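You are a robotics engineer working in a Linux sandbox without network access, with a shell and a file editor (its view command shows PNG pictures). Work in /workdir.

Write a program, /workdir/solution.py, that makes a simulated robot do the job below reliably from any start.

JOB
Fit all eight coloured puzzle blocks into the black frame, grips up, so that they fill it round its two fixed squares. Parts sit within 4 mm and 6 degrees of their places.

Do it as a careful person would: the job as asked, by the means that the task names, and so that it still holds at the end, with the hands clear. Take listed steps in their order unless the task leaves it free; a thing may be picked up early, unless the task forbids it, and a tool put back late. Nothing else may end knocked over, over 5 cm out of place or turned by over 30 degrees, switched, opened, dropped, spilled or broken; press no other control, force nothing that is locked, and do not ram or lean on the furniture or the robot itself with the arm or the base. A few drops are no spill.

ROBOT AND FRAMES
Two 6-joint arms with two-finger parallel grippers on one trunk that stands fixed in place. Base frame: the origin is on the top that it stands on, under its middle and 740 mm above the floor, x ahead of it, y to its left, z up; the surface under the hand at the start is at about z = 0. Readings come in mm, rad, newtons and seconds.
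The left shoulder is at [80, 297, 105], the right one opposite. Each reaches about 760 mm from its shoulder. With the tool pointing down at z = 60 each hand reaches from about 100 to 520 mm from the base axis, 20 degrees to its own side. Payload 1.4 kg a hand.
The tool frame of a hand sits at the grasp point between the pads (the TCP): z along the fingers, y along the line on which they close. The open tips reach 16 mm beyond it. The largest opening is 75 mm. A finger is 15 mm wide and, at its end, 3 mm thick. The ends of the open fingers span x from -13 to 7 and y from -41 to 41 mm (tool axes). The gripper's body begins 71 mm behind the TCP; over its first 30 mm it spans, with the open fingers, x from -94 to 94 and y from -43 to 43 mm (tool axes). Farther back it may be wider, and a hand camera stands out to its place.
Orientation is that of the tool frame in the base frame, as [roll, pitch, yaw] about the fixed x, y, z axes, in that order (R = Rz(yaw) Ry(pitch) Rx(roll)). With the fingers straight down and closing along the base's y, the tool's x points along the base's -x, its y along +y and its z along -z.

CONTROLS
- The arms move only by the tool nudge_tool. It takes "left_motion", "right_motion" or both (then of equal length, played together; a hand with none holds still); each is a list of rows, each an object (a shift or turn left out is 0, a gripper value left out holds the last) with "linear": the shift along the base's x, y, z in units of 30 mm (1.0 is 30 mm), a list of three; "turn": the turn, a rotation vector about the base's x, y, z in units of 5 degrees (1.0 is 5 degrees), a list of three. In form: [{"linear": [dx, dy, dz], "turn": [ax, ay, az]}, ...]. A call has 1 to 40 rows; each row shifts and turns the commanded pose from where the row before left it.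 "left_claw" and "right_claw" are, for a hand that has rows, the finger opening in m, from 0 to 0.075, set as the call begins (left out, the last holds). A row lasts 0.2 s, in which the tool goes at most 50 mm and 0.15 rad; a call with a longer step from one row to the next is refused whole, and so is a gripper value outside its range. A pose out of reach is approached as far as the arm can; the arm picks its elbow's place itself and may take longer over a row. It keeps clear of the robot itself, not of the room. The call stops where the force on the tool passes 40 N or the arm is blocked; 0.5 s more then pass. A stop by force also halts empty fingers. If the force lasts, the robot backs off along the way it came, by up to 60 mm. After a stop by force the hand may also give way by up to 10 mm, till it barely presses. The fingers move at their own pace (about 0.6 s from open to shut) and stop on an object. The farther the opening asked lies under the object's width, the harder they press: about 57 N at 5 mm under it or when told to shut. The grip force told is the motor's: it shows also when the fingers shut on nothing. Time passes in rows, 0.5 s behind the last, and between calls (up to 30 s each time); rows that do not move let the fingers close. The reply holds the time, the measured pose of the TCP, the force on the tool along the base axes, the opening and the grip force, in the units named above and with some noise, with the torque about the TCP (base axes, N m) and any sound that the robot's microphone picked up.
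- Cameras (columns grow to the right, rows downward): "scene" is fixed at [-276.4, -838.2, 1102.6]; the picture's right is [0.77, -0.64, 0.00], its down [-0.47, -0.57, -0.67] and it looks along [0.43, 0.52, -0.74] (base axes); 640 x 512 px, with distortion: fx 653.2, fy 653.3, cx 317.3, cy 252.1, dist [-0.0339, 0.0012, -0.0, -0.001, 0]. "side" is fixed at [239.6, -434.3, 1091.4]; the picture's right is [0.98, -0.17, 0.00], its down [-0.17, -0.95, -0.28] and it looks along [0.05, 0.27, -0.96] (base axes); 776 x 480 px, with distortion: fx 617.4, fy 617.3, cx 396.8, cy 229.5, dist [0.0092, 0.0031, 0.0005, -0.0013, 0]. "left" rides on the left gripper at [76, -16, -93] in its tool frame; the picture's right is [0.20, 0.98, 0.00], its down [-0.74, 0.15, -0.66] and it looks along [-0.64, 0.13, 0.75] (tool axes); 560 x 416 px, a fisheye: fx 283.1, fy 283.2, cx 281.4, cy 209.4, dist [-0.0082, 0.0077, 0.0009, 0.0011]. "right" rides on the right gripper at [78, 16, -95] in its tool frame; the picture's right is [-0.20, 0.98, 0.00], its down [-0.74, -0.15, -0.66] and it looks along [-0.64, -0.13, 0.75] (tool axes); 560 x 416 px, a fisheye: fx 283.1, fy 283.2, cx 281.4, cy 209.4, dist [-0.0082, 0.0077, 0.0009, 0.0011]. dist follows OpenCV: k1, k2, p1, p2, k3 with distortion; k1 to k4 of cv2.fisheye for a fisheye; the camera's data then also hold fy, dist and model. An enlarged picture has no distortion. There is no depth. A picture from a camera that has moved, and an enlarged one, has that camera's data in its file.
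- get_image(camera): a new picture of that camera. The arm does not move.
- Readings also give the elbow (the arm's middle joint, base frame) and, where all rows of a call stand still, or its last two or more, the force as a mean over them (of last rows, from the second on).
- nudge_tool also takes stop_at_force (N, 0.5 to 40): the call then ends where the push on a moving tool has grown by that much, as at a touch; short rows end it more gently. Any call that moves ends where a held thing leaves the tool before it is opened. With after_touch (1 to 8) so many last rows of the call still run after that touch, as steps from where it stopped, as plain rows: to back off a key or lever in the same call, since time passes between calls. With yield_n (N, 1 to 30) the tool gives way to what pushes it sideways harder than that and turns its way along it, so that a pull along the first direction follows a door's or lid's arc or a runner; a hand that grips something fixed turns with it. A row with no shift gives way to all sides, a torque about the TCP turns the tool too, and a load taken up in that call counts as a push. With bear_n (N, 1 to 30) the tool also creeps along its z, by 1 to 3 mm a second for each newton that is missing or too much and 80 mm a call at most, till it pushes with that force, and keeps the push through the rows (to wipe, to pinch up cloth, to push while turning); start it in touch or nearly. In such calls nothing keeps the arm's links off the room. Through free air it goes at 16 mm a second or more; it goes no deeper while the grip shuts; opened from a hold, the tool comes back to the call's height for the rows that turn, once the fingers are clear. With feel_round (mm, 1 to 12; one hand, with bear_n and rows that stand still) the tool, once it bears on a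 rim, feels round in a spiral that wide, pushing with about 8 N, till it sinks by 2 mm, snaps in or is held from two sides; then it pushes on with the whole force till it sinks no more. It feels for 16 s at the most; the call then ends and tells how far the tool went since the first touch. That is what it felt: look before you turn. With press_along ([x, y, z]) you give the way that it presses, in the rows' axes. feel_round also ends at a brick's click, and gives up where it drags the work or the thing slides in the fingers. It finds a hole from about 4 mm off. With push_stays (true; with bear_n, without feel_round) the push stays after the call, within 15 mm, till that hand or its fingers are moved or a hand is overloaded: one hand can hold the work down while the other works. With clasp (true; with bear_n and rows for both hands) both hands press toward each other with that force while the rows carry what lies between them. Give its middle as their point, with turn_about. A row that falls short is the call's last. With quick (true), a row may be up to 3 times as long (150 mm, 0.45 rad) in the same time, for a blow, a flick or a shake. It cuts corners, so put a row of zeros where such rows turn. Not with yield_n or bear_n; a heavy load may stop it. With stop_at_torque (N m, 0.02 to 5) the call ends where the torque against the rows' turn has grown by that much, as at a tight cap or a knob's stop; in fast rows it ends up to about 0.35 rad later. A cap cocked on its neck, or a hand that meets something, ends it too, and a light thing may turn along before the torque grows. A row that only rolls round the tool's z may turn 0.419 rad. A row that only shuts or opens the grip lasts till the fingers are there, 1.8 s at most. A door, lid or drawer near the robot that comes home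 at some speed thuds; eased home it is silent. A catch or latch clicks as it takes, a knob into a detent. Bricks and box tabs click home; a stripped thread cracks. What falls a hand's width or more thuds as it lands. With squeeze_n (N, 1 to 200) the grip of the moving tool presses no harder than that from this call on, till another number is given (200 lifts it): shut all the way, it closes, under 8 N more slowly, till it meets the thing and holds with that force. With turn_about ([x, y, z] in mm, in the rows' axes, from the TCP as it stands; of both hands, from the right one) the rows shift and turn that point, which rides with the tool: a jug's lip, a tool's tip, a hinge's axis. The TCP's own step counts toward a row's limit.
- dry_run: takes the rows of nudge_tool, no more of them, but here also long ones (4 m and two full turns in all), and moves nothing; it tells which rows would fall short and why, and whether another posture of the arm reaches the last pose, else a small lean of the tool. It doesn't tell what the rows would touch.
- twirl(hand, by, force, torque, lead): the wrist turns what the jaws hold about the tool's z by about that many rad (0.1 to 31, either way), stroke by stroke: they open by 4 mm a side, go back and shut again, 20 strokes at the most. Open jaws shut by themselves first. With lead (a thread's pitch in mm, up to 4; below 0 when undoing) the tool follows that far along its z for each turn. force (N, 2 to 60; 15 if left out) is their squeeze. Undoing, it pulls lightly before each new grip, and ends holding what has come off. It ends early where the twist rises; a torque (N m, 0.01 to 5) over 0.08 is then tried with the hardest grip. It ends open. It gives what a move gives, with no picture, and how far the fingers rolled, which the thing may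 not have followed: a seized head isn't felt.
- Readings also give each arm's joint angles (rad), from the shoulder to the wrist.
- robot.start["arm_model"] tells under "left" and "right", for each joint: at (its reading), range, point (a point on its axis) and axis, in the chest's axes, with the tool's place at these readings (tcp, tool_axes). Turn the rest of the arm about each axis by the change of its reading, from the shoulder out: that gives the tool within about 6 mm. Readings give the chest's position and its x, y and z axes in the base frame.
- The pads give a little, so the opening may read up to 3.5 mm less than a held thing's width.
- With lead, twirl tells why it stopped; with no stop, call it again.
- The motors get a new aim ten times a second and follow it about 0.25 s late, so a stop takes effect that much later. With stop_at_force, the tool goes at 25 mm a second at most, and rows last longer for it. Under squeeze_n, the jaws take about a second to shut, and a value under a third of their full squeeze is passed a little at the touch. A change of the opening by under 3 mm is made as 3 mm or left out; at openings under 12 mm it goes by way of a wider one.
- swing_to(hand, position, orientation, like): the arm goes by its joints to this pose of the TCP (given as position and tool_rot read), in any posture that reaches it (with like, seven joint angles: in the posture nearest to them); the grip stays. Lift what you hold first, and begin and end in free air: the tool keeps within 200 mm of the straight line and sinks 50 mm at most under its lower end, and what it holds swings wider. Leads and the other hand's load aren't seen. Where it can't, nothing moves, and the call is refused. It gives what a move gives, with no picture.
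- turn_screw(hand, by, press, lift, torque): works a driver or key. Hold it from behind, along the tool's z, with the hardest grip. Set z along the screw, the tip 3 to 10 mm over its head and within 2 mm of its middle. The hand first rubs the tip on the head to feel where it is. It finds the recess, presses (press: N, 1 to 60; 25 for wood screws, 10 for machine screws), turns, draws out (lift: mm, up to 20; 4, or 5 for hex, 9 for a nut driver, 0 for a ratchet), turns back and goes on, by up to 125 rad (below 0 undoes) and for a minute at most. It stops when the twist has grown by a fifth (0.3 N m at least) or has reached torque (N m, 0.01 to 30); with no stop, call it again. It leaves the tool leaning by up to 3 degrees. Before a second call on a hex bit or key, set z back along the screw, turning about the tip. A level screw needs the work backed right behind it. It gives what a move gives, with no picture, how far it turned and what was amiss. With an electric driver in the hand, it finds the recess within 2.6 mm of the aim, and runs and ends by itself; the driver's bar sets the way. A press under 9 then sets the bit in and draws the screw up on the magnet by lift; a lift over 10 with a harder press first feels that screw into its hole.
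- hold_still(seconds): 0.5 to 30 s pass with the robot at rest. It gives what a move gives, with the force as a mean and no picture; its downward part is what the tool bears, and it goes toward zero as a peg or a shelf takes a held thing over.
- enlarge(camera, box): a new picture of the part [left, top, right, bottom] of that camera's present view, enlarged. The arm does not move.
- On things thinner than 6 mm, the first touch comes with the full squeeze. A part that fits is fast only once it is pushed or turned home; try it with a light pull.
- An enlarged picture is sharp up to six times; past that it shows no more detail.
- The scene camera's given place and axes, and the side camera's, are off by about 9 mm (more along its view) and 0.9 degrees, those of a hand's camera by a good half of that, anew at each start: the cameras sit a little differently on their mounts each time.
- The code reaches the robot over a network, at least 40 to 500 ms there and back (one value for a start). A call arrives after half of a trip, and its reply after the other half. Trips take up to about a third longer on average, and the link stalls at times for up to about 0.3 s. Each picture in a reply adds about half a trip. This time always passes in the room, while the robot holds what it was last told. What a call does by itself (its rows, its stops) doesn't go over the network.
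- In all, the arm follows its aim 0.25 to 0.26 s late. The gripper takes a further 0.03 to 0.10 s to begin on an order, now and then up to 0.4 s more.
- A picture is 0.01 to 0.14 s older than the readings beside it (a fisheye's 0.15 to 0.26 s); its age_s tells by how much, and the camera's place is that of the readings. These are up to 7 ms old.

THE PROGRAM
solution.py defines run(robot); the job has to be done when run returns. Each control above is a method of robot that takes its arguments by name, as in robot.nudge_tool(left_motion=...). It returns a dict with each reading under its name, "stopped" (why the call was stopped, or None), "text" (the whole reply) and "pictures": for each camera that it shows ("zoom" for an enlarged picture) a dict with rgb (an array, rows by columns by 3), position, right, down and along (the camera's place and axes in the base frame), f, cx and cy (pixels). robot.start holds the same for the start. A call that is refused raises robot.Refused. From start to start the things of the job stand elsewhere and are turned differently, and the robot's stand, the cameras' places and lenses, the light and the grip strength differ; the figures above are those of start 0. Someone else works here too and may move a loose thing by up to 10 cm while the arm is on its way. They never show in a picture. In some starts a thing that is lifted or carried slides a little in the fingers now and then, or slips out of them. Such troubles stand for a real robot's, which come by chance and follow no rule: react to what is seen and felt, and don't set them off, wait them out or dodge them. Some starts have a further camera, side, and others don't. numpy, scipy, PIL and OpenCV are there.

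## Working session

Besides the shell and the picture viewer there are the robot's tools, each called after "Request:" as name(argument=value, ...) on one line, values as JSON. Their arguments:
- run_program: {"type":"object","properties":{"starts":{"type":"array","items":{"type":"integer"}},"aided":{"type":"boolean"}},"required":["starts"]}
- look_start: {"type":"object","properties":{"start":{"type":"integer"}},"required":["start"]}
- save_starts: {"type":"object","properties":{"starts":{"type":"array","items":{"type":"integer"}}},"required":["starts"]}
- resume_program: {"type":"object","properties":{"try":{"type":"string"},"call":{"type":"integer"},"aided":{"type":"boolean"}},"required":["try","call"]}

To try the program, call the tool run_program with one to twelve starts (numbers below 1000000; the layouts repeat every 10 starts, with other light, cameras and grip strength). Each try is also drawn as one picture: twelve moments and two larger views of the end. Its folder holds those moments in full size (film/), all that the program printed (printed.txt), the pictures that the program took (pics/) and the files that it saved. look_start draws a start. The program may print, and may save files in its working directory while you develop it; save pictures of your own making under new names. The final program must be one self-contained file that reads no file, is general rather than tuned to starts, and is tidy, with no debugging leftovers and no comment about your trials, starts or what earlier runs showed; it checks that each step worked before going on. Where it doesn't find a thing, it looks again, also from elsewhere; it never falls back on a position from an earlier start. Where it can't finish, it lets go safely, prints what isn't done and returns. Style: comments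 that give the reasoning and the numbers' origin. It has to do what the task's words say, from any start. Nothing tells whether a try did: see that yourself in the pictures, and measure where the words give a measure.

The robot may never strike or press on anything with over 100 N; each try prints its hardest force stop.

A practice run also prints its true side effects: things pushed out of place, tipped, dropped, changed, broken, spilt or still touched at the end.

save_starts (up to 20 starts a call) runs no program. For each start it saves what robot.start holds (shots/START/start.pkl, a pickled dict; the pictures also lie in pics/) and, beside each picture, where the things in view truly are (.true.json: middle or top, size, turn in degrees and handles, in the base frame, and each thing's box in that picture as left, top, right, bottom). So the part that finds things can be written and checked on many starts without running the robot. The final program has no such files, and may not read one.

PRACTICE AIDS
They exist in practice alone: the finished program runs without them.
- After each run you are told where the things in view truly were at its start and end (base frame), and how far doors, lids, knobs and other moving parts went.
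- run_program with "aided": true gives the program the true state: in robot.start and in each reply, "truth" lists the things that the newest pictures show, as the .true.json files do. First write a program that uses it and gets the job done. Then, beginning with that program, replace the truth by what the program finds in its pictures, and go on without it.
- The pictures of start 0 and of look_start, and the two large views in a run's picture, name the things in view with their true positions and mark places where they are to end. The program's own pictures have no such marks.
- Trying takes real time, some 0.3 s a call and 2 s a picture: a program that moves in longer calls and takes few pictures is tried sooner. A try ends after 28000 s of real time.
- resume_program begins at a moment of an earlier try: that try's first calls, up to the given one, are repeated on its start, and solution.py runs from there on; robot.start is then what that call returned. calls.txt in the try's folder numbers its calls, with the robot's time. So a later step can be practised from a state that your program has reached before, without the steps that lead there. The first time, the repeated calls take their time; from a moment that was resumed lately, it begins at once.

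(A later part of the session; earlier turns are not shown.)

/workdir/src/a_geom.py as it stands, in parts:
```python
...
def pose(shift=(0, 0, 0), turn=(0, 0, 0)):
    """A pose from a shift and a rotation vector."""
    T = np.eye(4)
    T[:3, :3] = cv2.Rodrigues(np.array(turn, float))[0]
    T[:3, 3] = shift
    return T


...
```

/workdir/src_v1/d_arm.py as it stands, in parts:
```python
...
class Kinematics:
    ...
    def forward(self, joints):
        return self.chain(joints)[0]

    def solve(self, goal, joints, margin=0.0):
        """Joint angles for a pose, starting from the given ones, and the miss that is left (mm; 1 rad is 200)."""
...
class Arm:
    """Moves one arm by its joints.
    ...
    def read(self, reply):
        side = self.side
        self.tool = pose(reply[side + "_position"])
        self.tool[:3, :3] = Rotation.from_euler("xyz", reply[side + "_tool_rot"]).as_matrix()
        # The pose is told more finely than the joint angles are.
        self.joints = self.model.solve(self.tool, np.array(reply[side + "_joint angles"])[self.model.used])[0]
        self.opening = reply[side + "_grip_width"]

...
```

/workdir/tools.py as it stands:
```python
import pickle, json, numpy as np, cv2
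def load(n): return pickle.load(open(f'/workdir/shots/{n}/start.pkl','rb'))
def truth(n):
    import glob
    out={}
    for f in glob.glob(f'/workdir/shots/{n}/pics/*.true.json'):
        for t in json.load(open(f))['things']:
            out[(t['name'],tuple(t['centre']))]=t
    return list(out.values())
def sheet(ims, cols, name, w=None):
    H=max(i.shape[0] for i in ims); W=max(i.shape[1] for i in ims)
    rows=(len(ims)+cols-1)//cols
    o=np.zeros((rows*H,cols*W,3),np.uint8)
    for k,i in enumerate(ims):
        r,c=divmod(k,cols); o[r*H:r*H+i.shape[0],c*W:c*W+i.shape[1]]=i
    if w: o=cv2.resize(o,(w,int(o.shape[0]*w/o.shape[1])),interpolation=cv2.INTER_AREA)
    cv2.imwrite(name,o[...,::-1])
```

Request:
run_program(starts=[4,3,1], aided=true)

```text
start 4: the program ran to its end; ended at 919 s after 744 calls; force stops 3, the hardest at 40 N; side effects: puzzle board is still touched; picture: runs/009_start4/film.png
truly, at the start (base frame, mm): puzzle block middle [184.0, 59.0, 20.0], turned 53.0 degrees; puzzle block middle [382.0, 3.0, 22.0], turned -74.0 degrees; puzzle block middle [592.0, -463.0, 22.0], turned 173.0 degrees; puzzle block middle [242.0, -12.0, 22.0], turned -87.0 degrees; puzzle block middle [553.0, -118.0, 18.0], turned 24.0 degrees; puzzle block middle [422.0, -428.0, 19.0], turned -58.0 degrees; puzzle block middle [240.0, -172.0, 22.0], turned 163.0 degrees; puzzle block middle [712.0, -353.0, 22.0], turned 17.0 degrees; orange t-shirt middle [342.0, 246.0, 34.0], its own corners (two of the hem, then the upper outer ends) [[283.0, 199.0, 2.0], [330.0, 263.0, 2.0], [427.0, 183.0, 1.0], [244.0, 264.0, 1.0]], the middle of its top edge [449.0, 266.0, 2.0], 18% lying open; puzzle frame middle [414.0, -202.0, 16.0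], turned -45.0 degrees; puzzle board middle [414.0, -202.0, 7.0], turned -45.0 degrees
truly, at the end (base frame, mm): puzzle block middle [402.0, -157.0, 27.0], turned -46.0 degrees; puzzle block middle [429.0, -173.0, 27.0], turned 132.0 degrees; puzzle block middle [604.0, -520.0, 19.0], turned 172.0 degrees; puzzle block middle [476.0, -220.0, 32.0], turned -43.0 degrees; puzzle block middle [386.0, -186.0, 27.0], turned -46.0 degrees; puzzle block middle [413.0, -229.0, 27.0], turned -45.0 degrees; puzzle block middle [428.0, -256.0, 27.0], turned -45.0 degrees; puzzle block middle [719.0, -358.0, 22.0], turned 17.0 degrees; orange t-shirt middle [342.0, 246.0, 34.0], its own corners (two of the hem, then the upper outer ends) [[283.0, 199.0, 2.0], [330.0, 263.0, 2.0], [427.0, 183.0, 1.0], [244.0, 264.0, 1.0]], the middle of its top edge [449.0, 266.0, 2.0], 18% lying open; green t-shirt middle [863.0, -274.0, 38.0], its own corners (two of the hem, then the upper outer ends) [[919.0, -298.0, 2.0], [855.0, -285.0, 1.0], [807.0, -192.0, 1.0], [888.0, -223.0, 1.0]], the middle of its top edge [847.0, -250.0, 64.0], 16% lying open; puzzle frame middle [422.0, -207.0, 16.0], turned -45.0 degrees; puzzle board middle [421.0, -206.0, 7.0], turned -45.0 degrees
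an; nothing moved
Setback with the teal block: row 1 steps farther than a row can; nothing moved
Setback with the teal block: row 1 steps farther than a row can; nothing moved
Setback with the teal block: row 1 steps farther than a row can; nothing moved
Setback with the teal block: row 1 steps farther than a row can; nothing moved
Setback with the teal block: row 1 steps farther than a row can; nothing moved
Setback with the teal block: row 1 steps farther than a row can; nothing moved
Setback with the teal block: row 1 steps farther than a row can; nothing moved
Setback with the teal block: row 1 steps farther than a row can; nothing moved
Setback with the teal block: row 1 steps farther than a row can; nothing moved
Setback with the teal block: row 1 steps farther than a row can; nothing moved
Setback with the teal block: row 1 steps farther than a row can; nothing moved
Setback with the teal block: row 1 steps farther than a row can; nothing moved
Setback with the teal block: row 1 steps farther than a row can; nothing moved
Setback with the teal block: row 1 steps farther than a row can; nothing moved
Setback with the teal block: row 1 steps farther than a row can; nothing moved
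Setback with the teal block: row 1 steps farther than a row can; nothing moved
Setback with the teal block: row 1 steps farther than a row can; nothing moved
Traceback (most recent call last):
  File "solution.py", line 1313, in run
    try: _run(Logged(robot))
         ~~~~^^^^^^^^^^^^^^^
  File "solution.py", line 1278, in run
    Job(robot).work()
    ~~~~~~~~~~~~~~~^^
  File "solution.py", line 1270, in work
    self.arm.go(self.viewpoint(self.site[:3, 3]), WIDE)
    ~~~~~~~~~~~^^^^^^^^^^^^^^^^^^^^^^^^^^^^^^^^^^^^^^^^
  File "solution.py", line 640, in go
    self.follow(self.line(goal, pace), opening, **options)
    ~~~~~~~~~~~^^^^^^^^^^^^^^^^^^^^^^^^^^^^^^^^^^^^^^^^^^^
  File "solution.py", line 615, in follow
    self.play([ready, *aims, aims[-1]], opening, **options)
    ~~~~~~~~~^^^^^^^^^^^^^^^^^^^^^^^^^^^^^^^^^^^^^^^^^^^^^^
  File "solution.py", line 601, in play
    reply = self.robot.nudge_tool(**{self.side + "_motion": rows}, **claw, **options)
  File "solution.py", line 1305, in f
    r=getattr(s.r,n)(**kw); s.n+=1
Refused: row 1 steps farther than a row can; nothing moved

start 3: the program ran to its end; ended at 618 s after 470 calls; force stops 0; side effects: none; picture: runs/009_start3/film.png
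truly, at the start (base frame, mm): puzzle block middle [361.0, 164.0, 20.0], turned -172.0 degrees; puzzle block middle [401.0, -45.0, 22.0], turned 95.0 degrees; puzzle block middle [258.0, -390.0, 22.0], turned 167.0 degrees; puzzle block middle [290.0, 140.0, 22.0], turned 101.0 degrees; puzzle block middle [291.0, -51.0, 22.0], turned 171.0 degrees; puzzle block middle [291.0, -489.0, 22.0], turned -120.0 degrees; puzzle block middle [156.0, -177.0, 22.0], turned -22.0 degrees; puzzle block middle [405.0, -493.0, 22.0], turned 69.0 degrees; puzzle frame middle [300.0, -185.0, 16.0], turned -90.0 degrees; puzzle board middle [300.0, -185.0, 7.0], turned -90.0 degrees; orange t-shirt middle [566.0, 181.0, 35.0], its own corners (two of the hem, then the upper outer ends) [[491.0, 191.0, 2.0], [569.0, 202.0, 2.0], [582.0, 77.0, 1.0], [510.0, 264.0, 1.0]], the middle of its top edge [653.0, 121.0, 2.0], 17% lying open; green t-shirt middle [567.0, -554.0, 38.0], its own corners (two of the hem, then the upper outer ends) [[589.0, -611.0, 2.0], [553.0, -556.0, 1.0], [585.0, -456.0, 1.0], [620.0, -536.0, 1.0]], the middle of its top edge [572.0, -526.0, 64.0], 16% lying open
truly, at the end (base frame, mm): puzzle block middle [321.0, -134.0, 27.0], turned -90.0 degrees; puzzle block middle [331.0, -164.0, 27.0], turned -90.0 degrees; puzzle block middle [341.0, -204.0, 27.0], turned -90.0 degrees; puzzle block middle [331.0, -235.0, 27.0], turned -90.0 degrees; puzzle block middle [291.0, -144.0, 27.0], turned -90.0 degrees; puzzle block middle [281.0, -194.0, 27.0], turned -90.0 degrees; puzzle block middle [271.0, -225.0, 27.0], turned -90.0 degrees; puzzle block middle [261.0, -174.0, 27.0], turned -89.0 degrees; puzzle frame middle [301.0, -185.0, 16.0], turned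 -90.0 degrees; puzzle board middle [300.0, -185.0, 7.0], turned -90.0 degrees; orange t-shirt middle [566.0, 181.0, 35.0], its own corners (two of the hem, then the upper outer ends) [[491.0, 191.0, 2.0], [569.0, 202.0, 2.0], [582.0, 77.0, 1.0], [510.0, 264.0, 1.0]], the middle of its top edge [653.0, 121.0, 2.0], 17% lying open
ake 35 [-2.61 -1.33  1.31 -0.09 -0.48 -0.17]
   [98] close red 0.75/175
take 0 [-1.26 -3.51 -1.17  0.19 -0.07  0.1 ]
   [99] close red 0.78/210
take 0 [ 2.06  0.29  1.02 -0.16  0.28  0.16]
   [100] close red 0.82/212
take 0 [ 2.3   0.81  1.13 -0.11  0.18  0.08]
gripped 12.00
   [101] close red 0.77/157
held [-0.33  0.68 -0.31 -0.09  0.22 -0.17]
down 46.10 43.50
down 45.60 40.50
down 45.00 37.50
   [102] inspect 0.99 red 0.99/111
   [103] close red 0.88/140
BLOCK red [293.94  67.9   12.53   0.04  -0.04   1.  ] True
   [104] close red 0.91/222
take 35 [ 3.42  3.72  1.46 -0.35  0.31 -0.9 ]
   [105] close red 0.87/202
take 0 [-0.68  1.51 -0.31 -0.18 -0.2   0.39]
gripped 12.00
   [106] close red 0.88/171
held [ 1.41 -0.05 -0.29  0.02  0.01 -0.13]
   [107] sight fra 0.95/273 pur 1.00/11 blu 0.75/64 whi 0.94/36 yel 0.92/74 tea 0.87/83 gre 0.86/87 ora 0.86/22 red 0.98/118
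   [108] sight fra 0.93/178 pur 1.00/2 blu 0.85/61 whi 0.85/27 yel 0.91/98 tea 0.72/54 gre 0.82/99 ora 0.00/0 red 0.93/132
   [109] sight fra 0.95/137 pur 0.00/0 blu 0.89/45 whi 0.85/27 yel 0.97/100 tea 1.00/21 gre 0.89/117 ora 0.00/0 red 0.94/124
gate red [-2.12  0.74 -0.24] 13.17 0.44 [ 0.42 -0.13  0.04] 0.37
   trim 5 [-0.09  0.22 -0.14]
   [110] sight fra 0.95/115 pur 0.00/0 blu 0.96/45 whi 1.00/24 yel 0.94/111 tea 0.64/25 gre 0.82/112 ora 0.00/0 red 0.97/133
gate red [-0.02 -0.08 -0.13] 12.76 0.37 [ 0.43 -0.05  0.01] 0.38
   [111] sight fra 0.99/128 pur 0.00/0 blu 0.81/37 whi 1.00/30 yel 0.97/115 tea 0.83/24 gre 0.89/113 ora 0.00/0 red 0.98/93
entered red [-0.14  0.04 -0.14] 7.52 0.98
   trim 7 [-0.71  0.19 -0.08]
   trim 7 [-0.82  0.23 -0.19]
   [112] sight fra 0.88/150 pur 0.00/0 blu 0.88/43 whi 1.00/30 yel 0.97/116 tea 1.00/20 gre 0.84/94 ora 0.00/0 red 0.93/41
floor red [-0.5   0.17 -0.08] 1.09 1.62
   [113] sight fra 0.99/312 pur 1.00/7 blu 0.65/62 whi 0.97/38 yel 0.96/53 tea 0.85/80 gre 0.91/65 ora 0.83/23 red 0.97/77
seat red 0.97 [0.39 0.27 0.21] | pur [-0.06 -0.26  0.29] blu [0.37 0.04 0.18] whi [ 0.33 -0.12  0.24] yel [ 0.64 -0.12 -0.04] tea [ 0.53 -0.52  0.66] gre [ 0.8  -0.21 -0.18] ora [0.23 0.12 0.59] red [ 0.26 -0.22 -0.17]
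   [114] sight fra 0.91/374 pur 0.78/76 blu 0.88/64 whi 0.91/54 yel 0.94/64 tea 0.69/49 gre 0.95/41 ora 0.95/63 red 0.96/89
seat purple 0.78 [0.41 0.49 0.7 ] | pur [-0.16 -0.3   0.49] blu [ 0.48 -0.12  0.08] whi [ 0.45 -0.11  0.13] yel [ 0.71 -0.03 -0.03] tea [ 0.38 -0.54  0.59] gre [ 0.83 -0.47 -0.17] ora [ 0.22 -0.31  0.45] red [ 0.37 -0.39 -0.16]
DONE 8

start 1: the program ran to its end; ended at 1559 s after 1073 calls; force stops 1, the hardest at 41 N; side effects: none; picture: runs/009_start1/film.png
truly, at the start (base frame, mm): puzzle block middle [285.0, 23.0, 22.0], turned -8.0 degrees; puzzle block middle [500.0, -103.0, 22.0], turned -103.0 degrees; puzzle block middle [389.0, -353.0, 22.0], turned 138.0 degrees; puzzle block middle [193.0, -50.0, 22.0], turned 106.0 degrees; puzzle block middle [600.0, -222.0, 22.0], turned 113.0 degrees; puzzle block middle [515.0, -422.0, 22.0], turned 135.0 degrees; puzzle block middle [222.0, -224.0, 20.0], turned 135.0 degrees; puzzle block middle [677.0, -408.0, 22.0], turned 52.0 degrees; orange t-shirt middle [342.0, 246.0, 35.0], its own corners (two of the hem, then the upper outer ends) [[283.0, 199.0, 2.0], [330.0, 263.0, 2.0], [427.0, 183.0, 1.0], [244.0, 264.0, 1.0]], the middle of its top edge [449.0, 266.0, 2.0], 18% lying open; puzzle frame middle [414.0, -202.0, 16.0], turned -45.0 degrees; puzzle board middle [414.0, -202.0, 7.0], turned -45.0 degrees
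truly, at the end (base frame, mm): puzzle block middle [393.0, -151.0, 27.0], turned -45.0 degrees; puzzle block middle [422.0, -166.0, 27.0], turned -45.0 degrees; puzzle block middle [456.0, -187.0, 27.0], turned -45.0 degrees; puzzle block middle [471.0, -216.0, 27.0], turned -45.0 degrees; puzzle block middle [380.0, -180.0, 27.0], turned -45.0 degrees; puzzle block middle [408.0, -223.0, 27.0], turned -46.0 degrees; puzzle block middle [421.0, -252.0, 27.0], turned -45.0 degrees; puzzle block middle [687.0, -417.0, 19.0], turned 43.0 degrees; orange t-shirt middle [342.0, 246.0, 35.0], its own corners (two of the hem, then the upper outer ends) [[283.0, 199.0, 2.0], [330.0, 263.0, 2.0], [427.0, 183.0, 1.0], [244.0, 264.0, 1.0]], the middle of its top edge [449.0, 266.0, 2.0], 18% lying open; puzzle frame middle [414.0, -202.0, 16.0], turned -45.0 degrees; puzzle board middle [414.0, -202.0, 7.0], turned -45.0 degrees
 close yel 0.90/186
take 0 [ 0.42  0.12  1.97 -0.19 -0.01  0.18]
gripped 12.00
   [225] close yel 0.97/152
held [-0.97  0.22  0.09  0.21  0.25 -0.49]
   [226] sight fra 0.93/353 ora 0.96/54 pur 0.95/19 blu 0.85/33 red 0.85/71 whi 0.77/26 gre 0.95/58 yel 0.97/116
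   [227] sight fra 0.86/384 ora 1.00/24 pur 1.00/11 blu 0.88/34 red 0.91/116 whi 0.88/24 gre 0.90/59 yel 0.93/121
   [228] sight fra 0.88/311 ora 1.00/11 pur 1.00/7 blu 0.94/47 red 0.82/130 whi 0.94/32 gre 0.92/65 yel 0.91/139
gate yellow [-1.78  1.91 -0.19] 14.21 0.66 [-0.08  0.18  0.26] 0.51
   trim 7 [ 0.6  -0.93 -0.07]
   [229] sight fra 0.87/305 ora 1.00/6 pur 1.00/5 blu 0.97/38 red 0.84/124 whi 0.90/29 gre 0.93/60 yel 0.91/136
gate yellow [-0.02  0.01  0.13] 14.69 0.40 [-0.08  0.13  0.26] 0.56
   [230] sight fra 0.94/293 ora 1.00/6 pur 1.00/2 blu 0.96/27 red 0.85/130 whi 0.87/30 gre 0.90/61 yel 0.84/81
entered yellow [0.36 0.39 0.19] 1.27 1.81
   trim 7 [ 1.13 -0.96 -0.29]
   trim 7 [ 0.87 -0.23  0.03]
   [231] sight fra 0.91/295 ora 1.00/6 pur 1.00/1 blu 0.85/27 red 0.84/131 whi 0.86/28 gre 0.92/60 yel 0.81/73
floor yellow [-0.26 -0.28  0.01] 0.70 1.60
   [232] sight fra 0.90/354 ora 1.00/7 pur 0.90/60 blu 0.91/23 red 0.81/70 whi 0.93/61 gre 0.94/70 yel 0.99/100
seat yellow 0.99 [0.65 1.93 0.15] | ora [-0.65  0.05 -0.19] pur [-0.64  0.34  0.19] blu [ 0.19  0.25 -0.68] red [ 0.28 -0.2   0.26] whi [-1.07 -0.47 -0.82] gre [-0.06 -0.55 -0.  ] yel [-0.43 -1.64  0.57]
   [233] inspect 0.92 tea 0.92/190
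   [234] close tea 0.88/232
BLOCK teal [ 705.64 -416.59   11.72   -0.13    0.34   -2.33] False
Setback with the teal block: it is out of reach
   [235] inspect 0.65 fra 0.65/244
   [236] close fra 0.70/351
   [237] inspect 0.93 tea 0.93/190
   [238] close tea 0.88/234
BLOCK teal [ 704.22 -416.62   11.33   -0.14    0.34   -2.32] False
Setback with the teal block: it is out of reach
   [239] inspect 0.64 fra 0.64/245
   [240] close fra 0.71/378
   [241] inspect 0.93 tea 0.93/190
   [242] close tea 0.86/234
BLOCK teal [ 704.73 -416.18   11.41   -0.14    0.34   -2.32] False
Setback with the teal block: it is out of reach
   [243] inspect 0.64 fra 0.70/279
   [244] close fra 0.69/419
   [245] sight fra 0.98/319 ora 0.93/97 pur 0.88/100 blu 0.91/75 red 0.92/66 whi 0.81/120 gre 0.91/85 yel 0.93/110
seat orange 0.93 [0.44 0.27 0.63] | ora [-0.44  0.21 -0.  ] pur [-0.77  0.27 -0.01] blu [ 0.19  0.19 -0.53] red [ 0.32 -0.61  0.22] whi [-0.96 -0.6  -1.03] gre [ 0.   -0.71 -0.1 ] yel [-0.43 -1.57  0.59]
DONE 7
```

```bash
cd /workdir; ls runs; cut -c1-210 runs/009_start4/printed.txt | grep -v 'sight\|close\|row 1 steps' | head -220
```

```text
002_start2
003_start6
004_start5
005_start15
006_start6
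007_start8
008_start8
009_start1
009_start3
009_start4
   [1] inspect 0.96 fra 1.00/244
squares [(2, 2), (6, 5)] [0.13 0.36 1.   1.  ]
   [3] inspect 0.92 pur 0.92/170
BLOCK purple [ 215.28 -171.72    7.16    0.08    0.02    2.81] True
take 35 [-5.31 -2.67 -4.45  0.13  0.15  1.06]
take 0 [-1.82  2.45  0.53 -0.33 -0.1   0.23]
take 0 [ 0.22 -1.05  0.51  0.39  0.03 -0.45]
gripped 11.80
held [ 1.51 -1.23 -0.4  -0.23 -0.39 -0.14]
gate purple [ 2.13  0.42 -0.01] 15.77 0.19 [-0.14  0.14  0.03] 0.66
   trim 6 [-0.23 -0.02  0.05]
gate purple [ 0.44 -0.35  0.3 ] 15.44 0.56 [-0.14  0.14  0.03] 0.66
entered purple [1.36 0.36 0.34] 5.40 1.22
   trim 7 [0.93 0.54 0.21]
   trim 4 [-0.17  0.07  0.08]
floor purple [0.1  0.52 0.21] 0.85 1.76
seat purple 0.91 [0.29 0.22 0.17] | pur [ 0.08 -0.01  0.31]
   [16] inspect 0.89 ora 0.89/198
BLOCK orange [239.79 -30.67   6.07  -0.     0.05   0.03] True
take 35 [ 4.76  0.02 -0.02 -0.21 -0.33 -0.94]
take 0 [ 2.6  -0.71  0.58  0.36 -0.06  0.36]
take 0 [-0.01  1.06  0.88  0.09 -0.25  0.31]
gripped 12.20
held [-0.68  0.94  0.02 -0.13 -0.24 -0.1 ]
gate orange [1.05 2.98 0.21] 15.90 0.46 [-0.12 -0.12 -0.11] 0.64
   trim 3 [-0.07 -0.12  0.21]
gate orange [ 0.03 -1.14  0.14] 14.24 0.45 [-0.12 -0.13 -0.11] 0.64
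   trim 6 [-0.53 -0.13  0.04]
gate orange [ 0.7  -0.19  0.12] 13.77 0.30 [-0.12 -0.13 -0.11] 0.64
   trim 4 [0.21 0.13 0.05]
gate orange [0.67 0.13 0.1 ] 13.86 0.23 [-0.12 -0.13 -0.11] 0.64
   trim 7 [-0.22  0.04  0.11]
entered orange [ 0.18 -0.03  0.05] 8.73 0.13
gate orange [0.07 0.09 0.03] 13.31 0.23 [-0.12 -0.13 -0.11] 0.64
entered orange [0.25 0.07 0.05] 13.55 0.04
gate orange [0.52 0.79 0.04] 13.49 0.05 [-0.12 -0.13 -0.12] 0.64
   trim 5 [-0.09  0.14  0.03]
gate orange [0.2  0.07 0.03] 13.75 0.18 [-0.12 -0.13 -0.11] 0.64
entered orange [ 0.04 -0.64  0.04] 13.67 0.16
gate orange [0.79 0.85 0.03] 14.01 0.03 [-0.12 -0.12 -0.12] 0.64
   trim 6 [0.27 0.23 0.02]
gate orange [0.35 0.47 0.05] 14.64 0.16 [-0.12 -0.13 -0.12] 0.64
entered orange [ 0.04 -0.48  0.07] 14.63 0.14
gate orange [0.38 0.34 0.06] 14.64 0.21 [-0.12 -0.14 -0.1 ] 0.64
entered orange [ 0.03 -0.61  0.07] 14.62 0.15
Setback with the orange block: it does not go in
down 48.10 45.50
down 46.00 42.50
down 43.90 39.50
down 36.90 36.50
down 36.80 33.50
down 36.60 30.50
down 36.50 27.50
   [39] inspect 0.90 fra 0.91/237
   [41] inspect 0.95 ora 0.95/156
BLOCK orange [ 481.81 -346.07    5.42    0.02    0.03   -0.55] True
take 35 [ 3.02  2.6  -1.4  -0.74 -0.69 -1.78]
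take 0 [-0.86  1.44 -0.66  0.07 -0.38  0.37]
gripped 12.20
held [-0.15  1.56 -0.18  0.58  0.01 -0.19]
gate orange [ 1.51 -0.02  0.01] 15.26 0.31 [-0.12 -0.12 -0.1 ] 0.64
   trim 1 [0.37 0.17 0.05]
gate orange [ 1.86  0.65 -0.04] 15.65 0.25 [-0.12 -0.12 -0.1 ] 0.64
   trim 5 [ 0.16  0.21 -0.08]
gate orange [ 0.29  0.41 -0.16] 16.25 0.62 [-0.12 -0.13 -0.1 ] 0.65
entered orange [ 0.57  0.47 -0.17] 8.73 0.65
gate orange [-1.9   0.52 -0.26] 13.53 0.20 [-0.12 -0.12 -0.12] 0.64
   trim 4 [ 0.13  0.15 -0.15]
gate orange [ 0.25 -0.1  -0.07] 13.01 0.67 [-0.12 -0.11 -0.12] 0.63
entered orange [ 0.88  0.62 -0.08] 4.66 1.58
   trim 3 [ 0.38  0.02 -0.08]
   trim 7 [ 0.44  0.19 -0.1 ]
floor orange [ 0.55  0.79 -0.15] 2.24 1.50
seat orange 0.93 [0.28 0.29 0.01] | pur [0.16 0.04 0.21] ora [ 0.28  0.29 -0.01]
   [57] inspect 0.94 red 0.94/182
BLOCK red [171.06  42.83   4.53  -0.11  -0.12  -0.66] True
take 35 [-3.41  1.02 -0.19 -0.49 -0.8   0.7 ]
take 0 [-1.52  3.37 -0.07 -0.25  0.15 -1.18]
take 0 [ 1.13 -1.29  1.28 -0.07  0.1   0.19]
gripped 12.20
held [ 0.35  1.68 -0.01  0.58 -0.61 -0.04]
gate red [ 1.22  2.71 -0.27] 14.56 0.09 [ 0.24 -0.07 -0.05] 0.54
   trim 2 [-0.11 -0.14  0.16]
gate red [-0.13 -0.45  0.1 ] 13.04 0.68 [ 0.24 -0.07 -0.05] 0.54
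entered red [0.37 0.81 0.1 ] 8.80 0.12
gate red [ 0.24  1.02 -0.08] 13.54 0.11 [ 0.24 -0.07 -0.05] 0.54
   trim 1 [ 0.2  -0.37 -0.01]
gate red [-0.06  0.02 -0.14] 13.36 0.10 [ 0.24 -0.07 -0.05] 0.54
entered red [ 0.16  0.19 -0.13] 8.64 0.73
gate red [ 0.26  1.51 -0.07] 12.57 0.44 [ 0.24 -0.07 -0.05] 0.54
   trim 1 [-0.19  0.36 -0.06]
gate red [-0.2   0.01 -0.13] 12.53 0.14 [ 0.24 -0.07 -0.05] 0.54
entered red [-0.24 -0.54 -0.11] 11.78 0.29
gate red [-0.28  0.32 -0.18] 15.18 0.47 [ 0.24 -0.07 -0.05] 0.54
entered red [ 0.07  0.94 -0.16] 5.27 1.10
   trim 3 [ 0.45  0.02 -0.22]
   trim 4 [-0.03  0.43 -0.18]
floor red [-0.08  0.33 -0.23] 0.67 1.52
seat red 0.96 [0.35 0.32 0.14] | pur [ 0.13 -0.19  0.23] ora [ 0.23  0.42 -0.36] red [ 0.11  0.16 -0.32]
   [78] inspect 0.54 whi 0.91/137
BLOCK white [ 436.5  -422.45    4.18    0.22   -0.02   -1.04] True
take 35 [ 4.07 -2.11  5.45  1.12 -0.4  -1.11]
take 0 [-0.22 -0.82  0.84 -0.31 -0.03  0.74]
gripped 12.20
held [ 0.18 -0.65  0.36 -0.49 -0.07 -0.68]
gate white [ 1.17  0.98 -0.21] 14.23 0.50 [ 0.25  0.09 -0.05] 0.55
   trim 2 [ 0.44 -0.11 -0.16]
gate white [ 0.66  0.34 -0.25] 14.30 0.62 [ 0.24  0.08 -0.07] 0.54
   trim 7 [ 0.18  0.17 -0.08]
gate white [ 0.14  0.11 -0.  ] 14.50 0.77 [ 0.24  0.08 -0.05] 0.56
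entered white [ 1.3   1.33 -0.01] 2.63 1.24
   trim 7 [-0.1   0.31 -0.15]
   trim 1 [ 0.26  0.08 -0.16]
floor white [ 0.46  0.69 -0.28] 0.38 1.41
seat white 0.85 [0.4  0.49 0.5 ] | pur [0.16 0.76 0.16] ora [ 0.35  0.41 -0.27] red [ 0.09  0.13 -0.4 ] whi [0.25 0.34 0.2 ]
   [91] inspect 0.95 gre 0.95/149
BLOCK green [377.89  -3.23   6.02   0.01   0.05   0.26] True
take 35 [-0.94  1.82  4.05 -0.17 -0.13 -0.1 ]
take 0 [ 0.12  0.94 -1.32 -0.05 -0.05 -0.  ]
gripped 11.80
held [-0.96  0.39  0.53  0.2   0.09 -0.04]
gate green [0.55 1.32 0.03] 15.26 0.05 [ 0.15  0.06 -0.11] 0.68
   trim 2 [0.43 0.21 0.11]
gate green [ 0.56  1.18 -0.01] 15.49 0.05 [ 0.16  0.06 -0.11] 0.67
   trim 3 [ 0.2  -0.17  0.  ]
gate green [-0.05 -0.12 -0.03] 15.69 0.25 [ 0.19  0.06 -0.12] 0.66
entered green [0.65 0.57 0.  ] 6.02 1.26
   trim 6 [-0.41 -0.14 -0.02]
   trim 1 [0.3  0.05 0.07]
floor green [-0.2   1.08 -0.01] 0.97 1.88
seat green 0.92 [0.21 0.17 0.29] | pur [0.21 0.67 0.34] ora [ 0.34  0.46 -0.35] red [ 0.17  0.12 -0.28] whi [0.36 0.29 0.17] gre [-0.19  0.16 -0.02]
   [104] inspect 0.88 yel 0.98/120
BLOCK yellow [ 547.43 -119.64   -0.56   -0.1     0.22    0.41] False
take 35 [ 3.58  4.29  1.59 -0.37  0.68  0.32]
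take 0 [-1.72  1.31 -2.1   0.28 -0.51 -0.14]
take 0 [-0.08  2.22  0.37 -0.08 -0.06 -0.43]
take 0 [ 2.03 -1.35  0.83  0.13  0.33  0.05]
gripped 12.20
held [-0.55 -1.59 -0.24 -0.32  1.04 -0.79]
down 47.90 49.90
down 43.80 46.90
down 46.20 43.90
down 38.50 40.90
down 38.70 37.90
down 32.80 34.90
down 33.00 31.90
down 31.70 28.90
down 31.30 25.90
down 30.90 22.90
   [111] inspect 0.93 yel 0.96/138
BLOCK yellow [351.1  -33.82   6.03   0.02   0.04   0.73] True
take 35 [-3.14 -0.73  1.95  0.16 -0.08  0.72]
take 0 [-2.23  0.93  1.07  0.13 -0.24 -0.64]
take 0 [-0.42 -1.25 -0.9   0.24 -0.2  -0.14]
gripped 11.80
held [ 1.27  0.05  0.03 -0.02  0.2   0.01]
gate yellow [ 0.12  0.85 -0.52] 14.71 0.19 [ 0.2   0.24 -0.2 ] 0.54
   trim 7 [-0.43  0.17  0.06]
gate yellow [ 0.52 -0.81  0.34] 13.81 0.45 [ 0.19  0.23 -0.23] 0.54
   trim 5 [-0.4  -0.16  0.11]
gate yellow [ 0.21 -0.54  0.07] 13.99 0.36 [ 0.21  0.25 -0.24] 0.52
   trim 1 [-0.35 -0.27 -0.05]
gate yellow [ 0.15 -0.49  0.08] 14.02 0.36 [ 0.2   0.24 -0.25] 0.52
entered yellow [ 0.41 -0.2   0.1 ] 8.22 0.77
   trim 2 [0.25 0.04 0.02]
   trim 3 [ 0.41  0.09 -0.06]
floor yellow [ 0.46  0.32 -0.13] 0.97 1.67
seat yellow 0.86 [0.75 0.52 0.2 ] | pur [-0.04  0.59  0.37] ora [ 0.16  0.38 -0.53] red [ 0.03  0.14 -0.78] whi [ 0.1   0.04 -0.22] gre [-0.54  0.37 -0.17] yel [ 0.52  0.21 -0.56]
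   [126] inspect 0.95 blu 0.95/114
BLOCK blue [ 593.08 -448.19    0.68    0.04    0.03   -0.13] False
take 35 [ 4.91  3.52  4.02  0.39 -0.72 -0.37]
take 0 [ 7.75 -1.18  0.05  0.11  0.54  0.41]
take 0 [ 7.67 -1.09  0.27  0.4   1.02  0.35]
take 0 [ 7.86 -0.96  0.11  0.44  1.17  0.21]
Setback with the blue block: the fingers do not get to its grip
   [132] inspect 0.70 fra 0.70/238
   [134] inspect 0.98 blu 0.98/114
BLOCK blue [ 594.21 -450.97    1.5     0.03    0.03   -0.13] False
take 35 [12.87  1.84  5.23 -0.11  1.89  0.14]
take 0 [32.93  3.29 -0.05 -0.86  6.31  0.46]
take 0 [32.78  3.35  0.19 -0.58  6.56  0.54]
take 0 [32.88  3.33  0.26 -0.56  5.88  0.53]
Setback with the blue block: the fingers do not get to its grip
   [140] inspect 0.74 fra 0.76/243
   [142] inspect 0.92 blu 0.92/153
BLOCK blue [ 580.69 -460.33   -6.14    0.02    0.05   -0.14] False
Setback with the blue block: it is no longer where it was
   [145] inspect 0.58 fra 0.58/194
   [147] inspect 0.89 tea 0.89/190
BLOCK teal [ 725.73 -358.89   -3.76   -0.03    0.06   -2.85] False
STOPPED 585 stopped in row 8 (right hand): the force on the tool passed its limit at 40 N (the readings are from after the stop); the commanded pose is now the measured one
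Setback with the teal block: stopped in row 8 (right hand): the force on the tool passed its limit at 40 N (the readings are from after the stop); the commanded pose is now the measured one
STOPPED 587 stopped in row 3 (right hand): the force on the tool passed its limit at 40 N (the readings are from after the stop); the commanded pose is now the measured one
   [149] inspect 0.74 fra 0.74/286
   [151] inspect 0.00 
   [152] inspect 0.00 
   [153] inspect 0.00 
   [154] inspect 0.00 
Setback with the teal block: row 8 steps farther than a row can; nothing moved
   [155] inspect 0.73 fra 0.75/255
   [157] inspect 0.00 
   [158] inspect 0.00 
   [159] inspect 0.00 
   [160] inspect 0.00 
   [161] inspect 0.92 tea 0.92/85
BLOCK teal [ 696.2  -360.78    0.16   -0.11    0.08   -2.92] False
STOPPED 634 stopped in row 8 (right hand): the force on the tool passed its limit at 40 N (the readings are from after the stop); the commanded pose is now the measured one
Setback with the teal block: stopped in row 8 (right hand): the force on the tool passed its limit at 40 N (the readings are from after the stop); the commanded pose is now the measured one
STOPPED 636 stopped in row 15 (right hand): the arm was blocked (hand on something outside); the commanded pose is now the measured one
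   [163] inspect 0.00 
   [164] inspect 0.70 fra 0.73/245
   [166] inspect 1.00 tea 1.00/157
BLOCK teal [ 733.67 -363.73    3.97   -0.02    0.05   -2.86] False
take 35 [  8.21 -61.08  38.63   6.66  -1.38  -2.81]
Setback with the teal block: it is no longer where it was
   [170] inspect 0.00 
   [171] inspect 0.00 
   [172] inspect 0.00 
Traceback (most recent call last):
  File "solution.py", line 1313, in run
```

View /workdir/runs/009_start4/film.png

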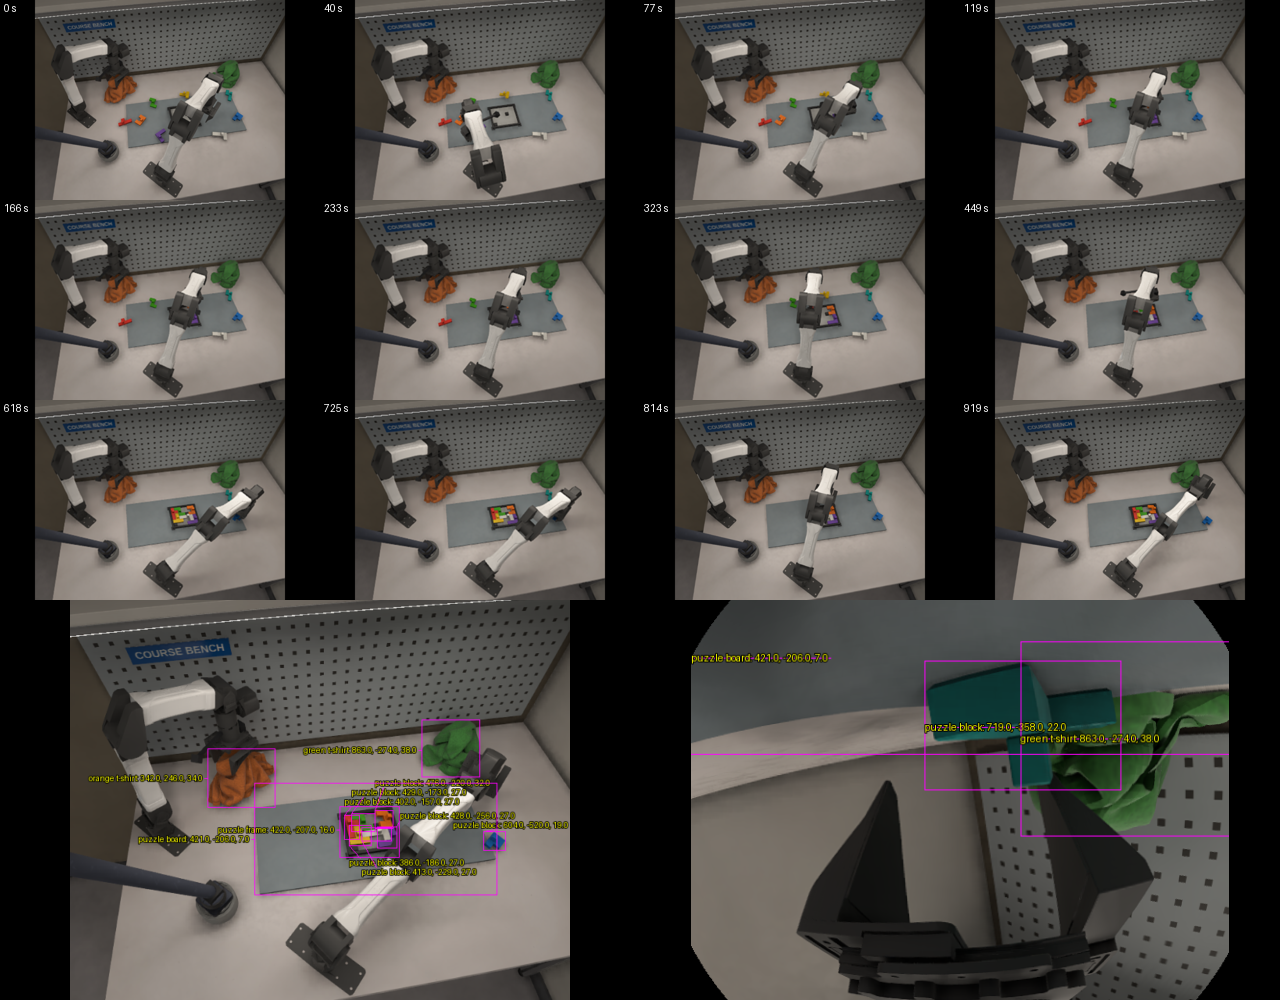

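```bash
cd /workdir && cat > t21.py <<'E'
from dev import *
import sys
run=sys.argv[1]; a,b=int(sys.argv[2]),int(sys.argv[3])
L=pickle.load(open(f'runs/{run}/log.pkl','rb')); st=load(int(run.split('start')[1])%20)
class R: start=st
arm=Arm(R,'right'); M=arm.model; cmd=M.forward(arm.joints); aim=arm.joints.copy()
np.set_printoptions(precision=1,suppress=True,linewidth=200)
for i,(n,kw,r) in enumerate(L,1):
    if n!='nudge_tool':
        if a<=i<=b: print(i,n)
        continue
    for row in kw['right_motion']:
        c=pose(turn=np.radians(np.array(row['turn'])*5))@cmd; c[:3,3]=cmd[:3,3]+30*np.array(row['linear']); cmd=c
        aim,miss=M.solve(cmd,aim)
    before=arm.joints; arm.read(r)
    if r['stopped']: cmd=M.forward(arm.joints); aim=arm.joints.copy()
    if a<=i<=b: print(i,len(kw['right_motion']),'moved',1000*(arm.joints-before),'aim-q',1000*(aim-arm.joints),arm.tool[:3,3],'F',np.array(r['right_force']),('q %s'%np.round(arm.joints,2).tolist()) if len(sys.argv)>4 else '','miss %.0f'%miss if miss>1 else '')
E
grep -n "" runs/009_start4/calls.txt | grep enlarge | sed -n '18,28p' | tr '\n' ' '; python t21.py 009_start4 62 135
```

```text
73:73 102.2 s enlarge 75:75 103.7 s enlarge 78:78 107.7 s enlarge 80:80 112.0 s enlarge 84:84 117.0 s enlarge 86:86 119.3 s enlarge 91:91 123.6 s enlarge 99:99 131.1 s enlarge 105:105 136.2 s enlarge 115:115 145.7 s enlarge 117:117 147.6 s enlarge 62 5 moved [-1.2  1.1  2.4 -0.7 -0.1  0.7] aim-q [ -2.6   6.2 -12.8   5.2  -0.7  -4.8] [ 434.5 -264.9   42.7] F [0.3 1.  0.2]  
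63 6 moved [   2.6    1.8 -159.4  173.2    0.8    1.8] aim-q [ -6.3 -25.  -21.9  16.8  -1.6  -5.9] [ 434.3 -264.    82.8] F [-0.5 -0.6 -0.7]  
64 enlarge
65 28 moved [ 980.1 -484.3  376.4 -163.9   19.8 -810.9] aim-q [  1.3 -22.9   8.7  -8.3   9.7 -22. ] [230.5 -44.4 149.1] F [1.2 1.3 1.2]  
66 get_image
67 enlarge
68 17 moved [ -71.1  139.   139.2 -135.7   48.7  879.4] aim-q [-12.4  12.8  18.9 -19.8   8.    6.7] [237.1 -29.5  73.1] F [-0.6 -0.4  0.5]  
69 enlarge
70 3 moved [ -9.2   7.5 -17.4   9.9  -3.9   9.7] aim-q [-14.9  22.3 -21.8  17.1 -12.    2.5] [240.5 -28.5  75.1] F [-0.5 -1.3 -0.6]  
71 3 moved [-5.9  9.3 -4.3 -0.3  1.3 -8.7] aim-q [-11.1  16.8 -18.6   2.   -1.6 -21.1] [242.9 -29.3  73.2] F [-1.9 -1.3 -0.5]  
72 7 moved [   0.2   30.8  102.4 -131.8    1.2   -3.7] aim-q [-14.9  18.8  10.4 -13.3  -2.9 -20.8] [242.8 -29.8  38. ] F [0.  0.  0.7]  
73 enlarge
74 3 moved [-7.3  4.8 -6.4 -2.9 -7.6 -7.5] aim-q [-12.3  17.9 -22.7   4.4  -9.9 -26.5] [245.3 -28.8  38.1] F [-1.4 -1.4 -0.2]  
75 enlarge
76 5 moved [ 0.1  1.8 -2.7  3.8  1.1 -1.7] aim-q [-6.7 -2.7 -2.4 -2.2 -1.6 -7.7] [245.3 -29.1  38.2] F [ 0.4 -0.8  0. ]  
77 7 moved [   0.5  -32.5 -162.   203.     0.7   -0.1] aim-q [ -7.1 -26.1 -18.3  11.7  -1.2  -9.3] [244.9 -29.5  89.1] F [ 0.3  0.2 -0.5]  
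78 enlarge
79 17 moved [ -704.8   445.4  -689.8   203.9  -128.8 -1416.1] aim-q [ -4.5  16.3 -16.9  23.3 -16.1 -24.5] [ 481.  -229.7   90.4] F [-3.2 -0.5 -1.6]  
80 enlarge
81 6 moved [  6.1 -13.3 112.4 -74.5 -10.6 -23.2] aim-q [  3.9 -24.3 -10.2   0.9 -13.1 -20.8] [ 474.8 -227.3   68.4] F [4.3 0.3 0.2]  
82 4 moved [ 0.3  1.1 -1.3  1.5  1.2  3.3] aim-q [  4.6  -6.2 -45.9  35.3  -2.8   6.3] [ 474.6 -227.3   68.3] F [-1.4 -0.7 -1.5]  
83 4 moved [  2.2   0.9 -25.   20.    0.9  -0.6] aim-q [  3.2 -26.9 -31.3  21.7  -3.7  -7.2] [ 475.3 -226.4   74.1] F [-0.9 -0.1 -1.7]  
84 enlarge
85 6 moved [  2.8  -8.   83.1 -84.3   1.7  15.2] aim-q [  6.  -29.5   6.4 -12.8  11.7  12. ] [ 475.9 -224.8   56.4] F [3.8 0.3 0.7]  
86 enlarge
87 2 moved [ 0.9  1.5  0.8 -4.6 -2.3  2.9] aim-q [ -2.   -8.3 -14.8 -12.6 -10.7   7.7] [ 476.5 -223.8   55.5] F [-0.5 -0.7 -1.2]  
88 2 moved [  0.5  -2.6   4.6 -13.2   1.2  -0.9] aim-q [ -1.6  -4.2 -18.6  -2.1  -2.3  -4.8] [ 478.7 -223.4   55.2] F [ 1.6 -0.5 -0.2]  
89 2 moved [ 0.1  0.4 -0.9  2.2  1.   0. ] aim-q [ -1.2  -7.2 -13.2  19.4  -2.2  -5.8] [ 478.4 -223.6   55.3] F [1.1 0.2 0.9]  
90 1 moved [ 0.3  1.2 -2.   0.8  0.   0.3] aim-q [ -1.5  -8.  -12.1   6.3  -1.2  -6.1] [ 478.6 -223.4   55.3] F [ 0.5 -0.7 -0.7]  
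91 enlarge
92 2 moved [-0.8 -0.9  1.2  0.6  0.5 -0.8] aim-q [ -0.4  -5.9 -15.3  22.6  11.2  -5. ] [ 478.3 -223.9   55.4] F [ 0.3 -0.1 -0.4]  
93 2 moved [ 0.1 -1.4  2.4 -1.8 -0.5  0.1] aim-q [ -1.2  -5.4 -16.4  25.4  -0.6  -5.9] [ 478.2 -223.8   55.4] F [ 2.2  0.8 -1.1]  
94 2 moved [-1.7 -0.7  0.5  0.4 -0.1 -1.7] aim-q [  0.6  -6.1 -14.5  23.   10.3  -4. ] [ 478.2 -224.6   55.6] F [ 2.9  0.7 -0.1]  
95 2 moved [ 0.5 -0.1  0.9 -1.4 -2.7  0.5] aim-q [ -1.6  -6.7 -14.9   8.6  -9.5  -6.2] [ 478.2 -223.9   55.4] F [ 2.7  0.2 -0.1]  
96 2 moved [-1.7 -0.2  1.3 -1.1  2.2 -0.6] aim-q [  0.6  -6.6 -15.3  22.5   8.   -5.1] [ 478.4 -225.    55.2] F [ 2.1  1.1 -0.3]  
97 2 moved [ 0.1 -0.4  1.  -0.5 -2.2  1. ] aim-q [ -1.2  -6.4 -15.   22.  -12.3  -6.8] [ 478.2 -224.6   55.1] F [3.5 0.5 0.3]  
98 1 moved [ 0.6 -1.5  3.6  0.5  1.5 -0.5] aim-q [ -1.8  -5.3 -17.7   6.6  -2.7  -5.3] [ 477.3 -224.8   54.9] F [3.3 1.2 0.4]  
99 enlarge
100 2 moved [ 1.7  1.  -1.2  0.8  2.8  0.8] aim-q [ -2.9  -7.9 -12.8   6.4   9.2  -6.5] [ 477.3 -224.5   54.8] F [2.2 0.  0.3]  
101 2 moved [-0.2 -0.6  1.  -0.4 -0.  -0.2] aim-q [ -1.   -6.2 -15.    7.5  13.2  -5.6] [ 477.2 -224.6   54.8] F [ 2.2  1.1 -0.1]  
102 2 moved [-0.3  0.4 -1.1  0.7 -0.  -0.3] aim-q [ -0.9  -7.2 -13.    6.4  14.8  -5.5] [ 477.3 -224.7   54.9] F [ 1.6  1.2 -0.1]  
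103 2 moved [-1.5 -0.   0.1 -0.1  0.   0.5] aim-q [  0.3  -6.8 -14.1   7.2  16.2  -6.3] [ 477.4 -225.3   54.9] F [ 0.3  0.2 -0.4]  
104 1 moved [ 1.9 -0.3  0.5 -0.2 -0.  -0.1] aim-q [ -3.1  -6.5 -14.5   7.3  -1.1  -5.7] [ 477.2 -224.5   54.9] F [ 1.8 -0.5 -0.1]  
105 enlarge
106 2 moved [  0.7  -1.4   2.3 -12.3   1.3   1.3] aim-q [ -1.8  -5.4 -16.3   4.9   9.7  -7.1] [ 479.6 -223.9   54.7] F [ 1.7  0.6 -0.4]  
107 2 moved [-1.1 -0.1 -0.4  1.3  2.7 -1.1] aim-q [  0.   -6.7 -13.6  27.1  10.6  -4.6] [ 479.6 -224.9   54.9] F [1.1 0.6 0.9]  
108 2 moved [ 0.6 -0.2  5.  -0.  -4.   0.3] aim-q [ -1.8  -6.6 -19.1  29.5  -8.5  -6.1] [ 478.2 -224.2   53.8] F [ 2.5  1.5 -0.2]  
109 2 moved [-0.1  1.7 -3.1  2.9  3.3 -0.1] aim-q [ -1.   -8.5 -10.9  24.3   8.2  -5.6] [ 478.3 -224.8   53.9] F [ 1.8  0.2 -0.5]  
110 2 moved [ 0.8 -1.5  8.6 -2.1 -0.4  0.5] aim-q [ -1.9  -5.3 -22.7  29.1  -0.7  -6.3] [ 476.7 -224.7   52.5] F [ 1.9 -0.5 -0.5]  
111 2 moved [ -1.3   1.3   1.8 -11.6   0.5  -0.8] aim-q [  0.1  -8.1 -15.8   3.9   9.5  -4.9] [ 479.1 -224.9   51.3] F [2.2 0.9 0.3]  
112 2 moved [ 0.1 -0.4  7.4  1.6 -0.6 -0.3] aim-q [ -1.3  -6.4 -21.4  26.3  -0.5  -5.4] [ 476.9 -225.2   49.8] F [ 3.1  0.6 -0.1]  
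113 1 moved [ 0.8  0.8 -1.4  0.5  0.   0.8] aim-q [ -2.   -7.6 -12.6   6.6  -1.2  -6.6] [ 477.  -224.8   49.8] F [ 0.7  0.  -0.3]  
114 4 moved [ 0.  -0.4  1.9 -1.5 -0.   0. ] aim-q [ -1.2  19.6 -15.9   8.6  -1.1  -5.8] [ 476.9 -224.8   49.5] F [ 0.4 -0.2  0.8]  
115 enlarge
116 4 moved [ -0.    0.3 -19.8  20.4   0.5  -0.1] aim-q [ -1.8  17.6 -38.9  29.4  -1.3  -5.7] [ 476.9 -224.9   54.4] F [-2.9  0.5 -2.4]  
117 enlarge
118 4 moved [-1.9  2.3 -3.   2.6 -1.2 -0. ] aim-q [  0.7  30.  -14.5   7.1   0.   -5.8] [ 477.  -225.5   54.2] F [-0.4  0.2  0.7]  
119 enlarge
120 3 moved [ 2.1  0.8 -2.1  1.3  0.   0.1] aim-q [ -3.8  16.9 -38.6  29.6  -1.3  -5.4] [ 477.  -224.6   54.4] F [-1.5 -0.4 -0.4]  
121 enlarge
122 2 moved [ 0.3 -1.6  2.  -2.7 -0.2  0.4] aim-q [ -1.4  -3.3 -21.   -3.5  -1.   -6.1] [ 477.2 -224.4   54.5] F [ 0.8 -0.1 -0.2]  
123 2 moved [ 0.  -0.  -0.4  0.4  0.   0. ] aim-q [ -1.1  -4.9 -18.6  -5.5  -1.1  -5.8] [ 477.2 -224.4   54.6] F [ 0.5 -0.1  0.3]  
124 2 moved [ 1.2 -1.3  1.6 -6.6  0.7 -0.5] aim-q [ -2.3  -3.6 -20.6  -0.6  -1.9  -5.3] [ 478.4 -223.8   54.6] F [ 0.  -0.1 -0.2]  
125 2 moved [-0.5  1.5 -2.4  6.3  0.9 -0.8] aim-q [ -0.6  -6.3 -16.6  21.1  10.3  -5. ] [ 477.5 -224.4   54.7] F [-0.1 -0.5 -0.1]  
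126 2 moved [-1.1 -0.7  1.1 -2.1 -1.   1. ] aim-q [ -0.1  -4.1 -20.1  -2.1  -0.1  -6.8] [ 477.8 -224.6   54.7] F [-0.3 -0.5 -0.7]  
127 1 moved [ 0.7 -3.2  5.2 -3.6 -1.1 -1.2] aim-q [ -1.9  -1.7 -24.2  14.6  -0.   -4.6] [ 477.5 -224.2   54.7] F [2.7 0.5 0.2]  
128 enlarge
129 4 moved [ 0.2  4.5 -5.2  5.1  0.4  0. ] aim-q [ -1.4  29.5 -13.8   5.8  -1.5  -5.8] [ 477.3 -224.2   54.2] F [0.2 0.3 2. ]  
130 enlarge
131 3 moved [ 0.4 -3.3  1.7  1.9  1.4  0.4] aim-q [ -2.6  -0.2 -42.9  32.   -2.9  -6.5] [ 476.6 -224.4   55.2] F [-0.7 -0.7 -1. ]  
132 enlarge
133 2 moved [  0.5  -1.8   2.6 -14.8  -0.3   1.2] aim-q [ -1.7  -3.1 -24.1   9.1  -0.9  -7. ] [ 479.5 -223.5   55. ] F [2.2 1.1 0.9]  
134 2 moved [-0.3  2.9 -5.   6.   1.2 -0.4] aim-q [ -0.9  -7.8 -16.5  29.1   9.6  -5.3] [ 479.2 -223.9   55.1] F [ 1.1  0.2 -1.2]  
135 2 moved [ 0.4  0.  -0.1 12.8 -1.6 -0.3] aim-q [ -1.5  -4.9 -21.3  20.4   0.4  -5.5] [ 476.1 -224.1   55.4] F [-0.8  0.4 -0.7]  
```

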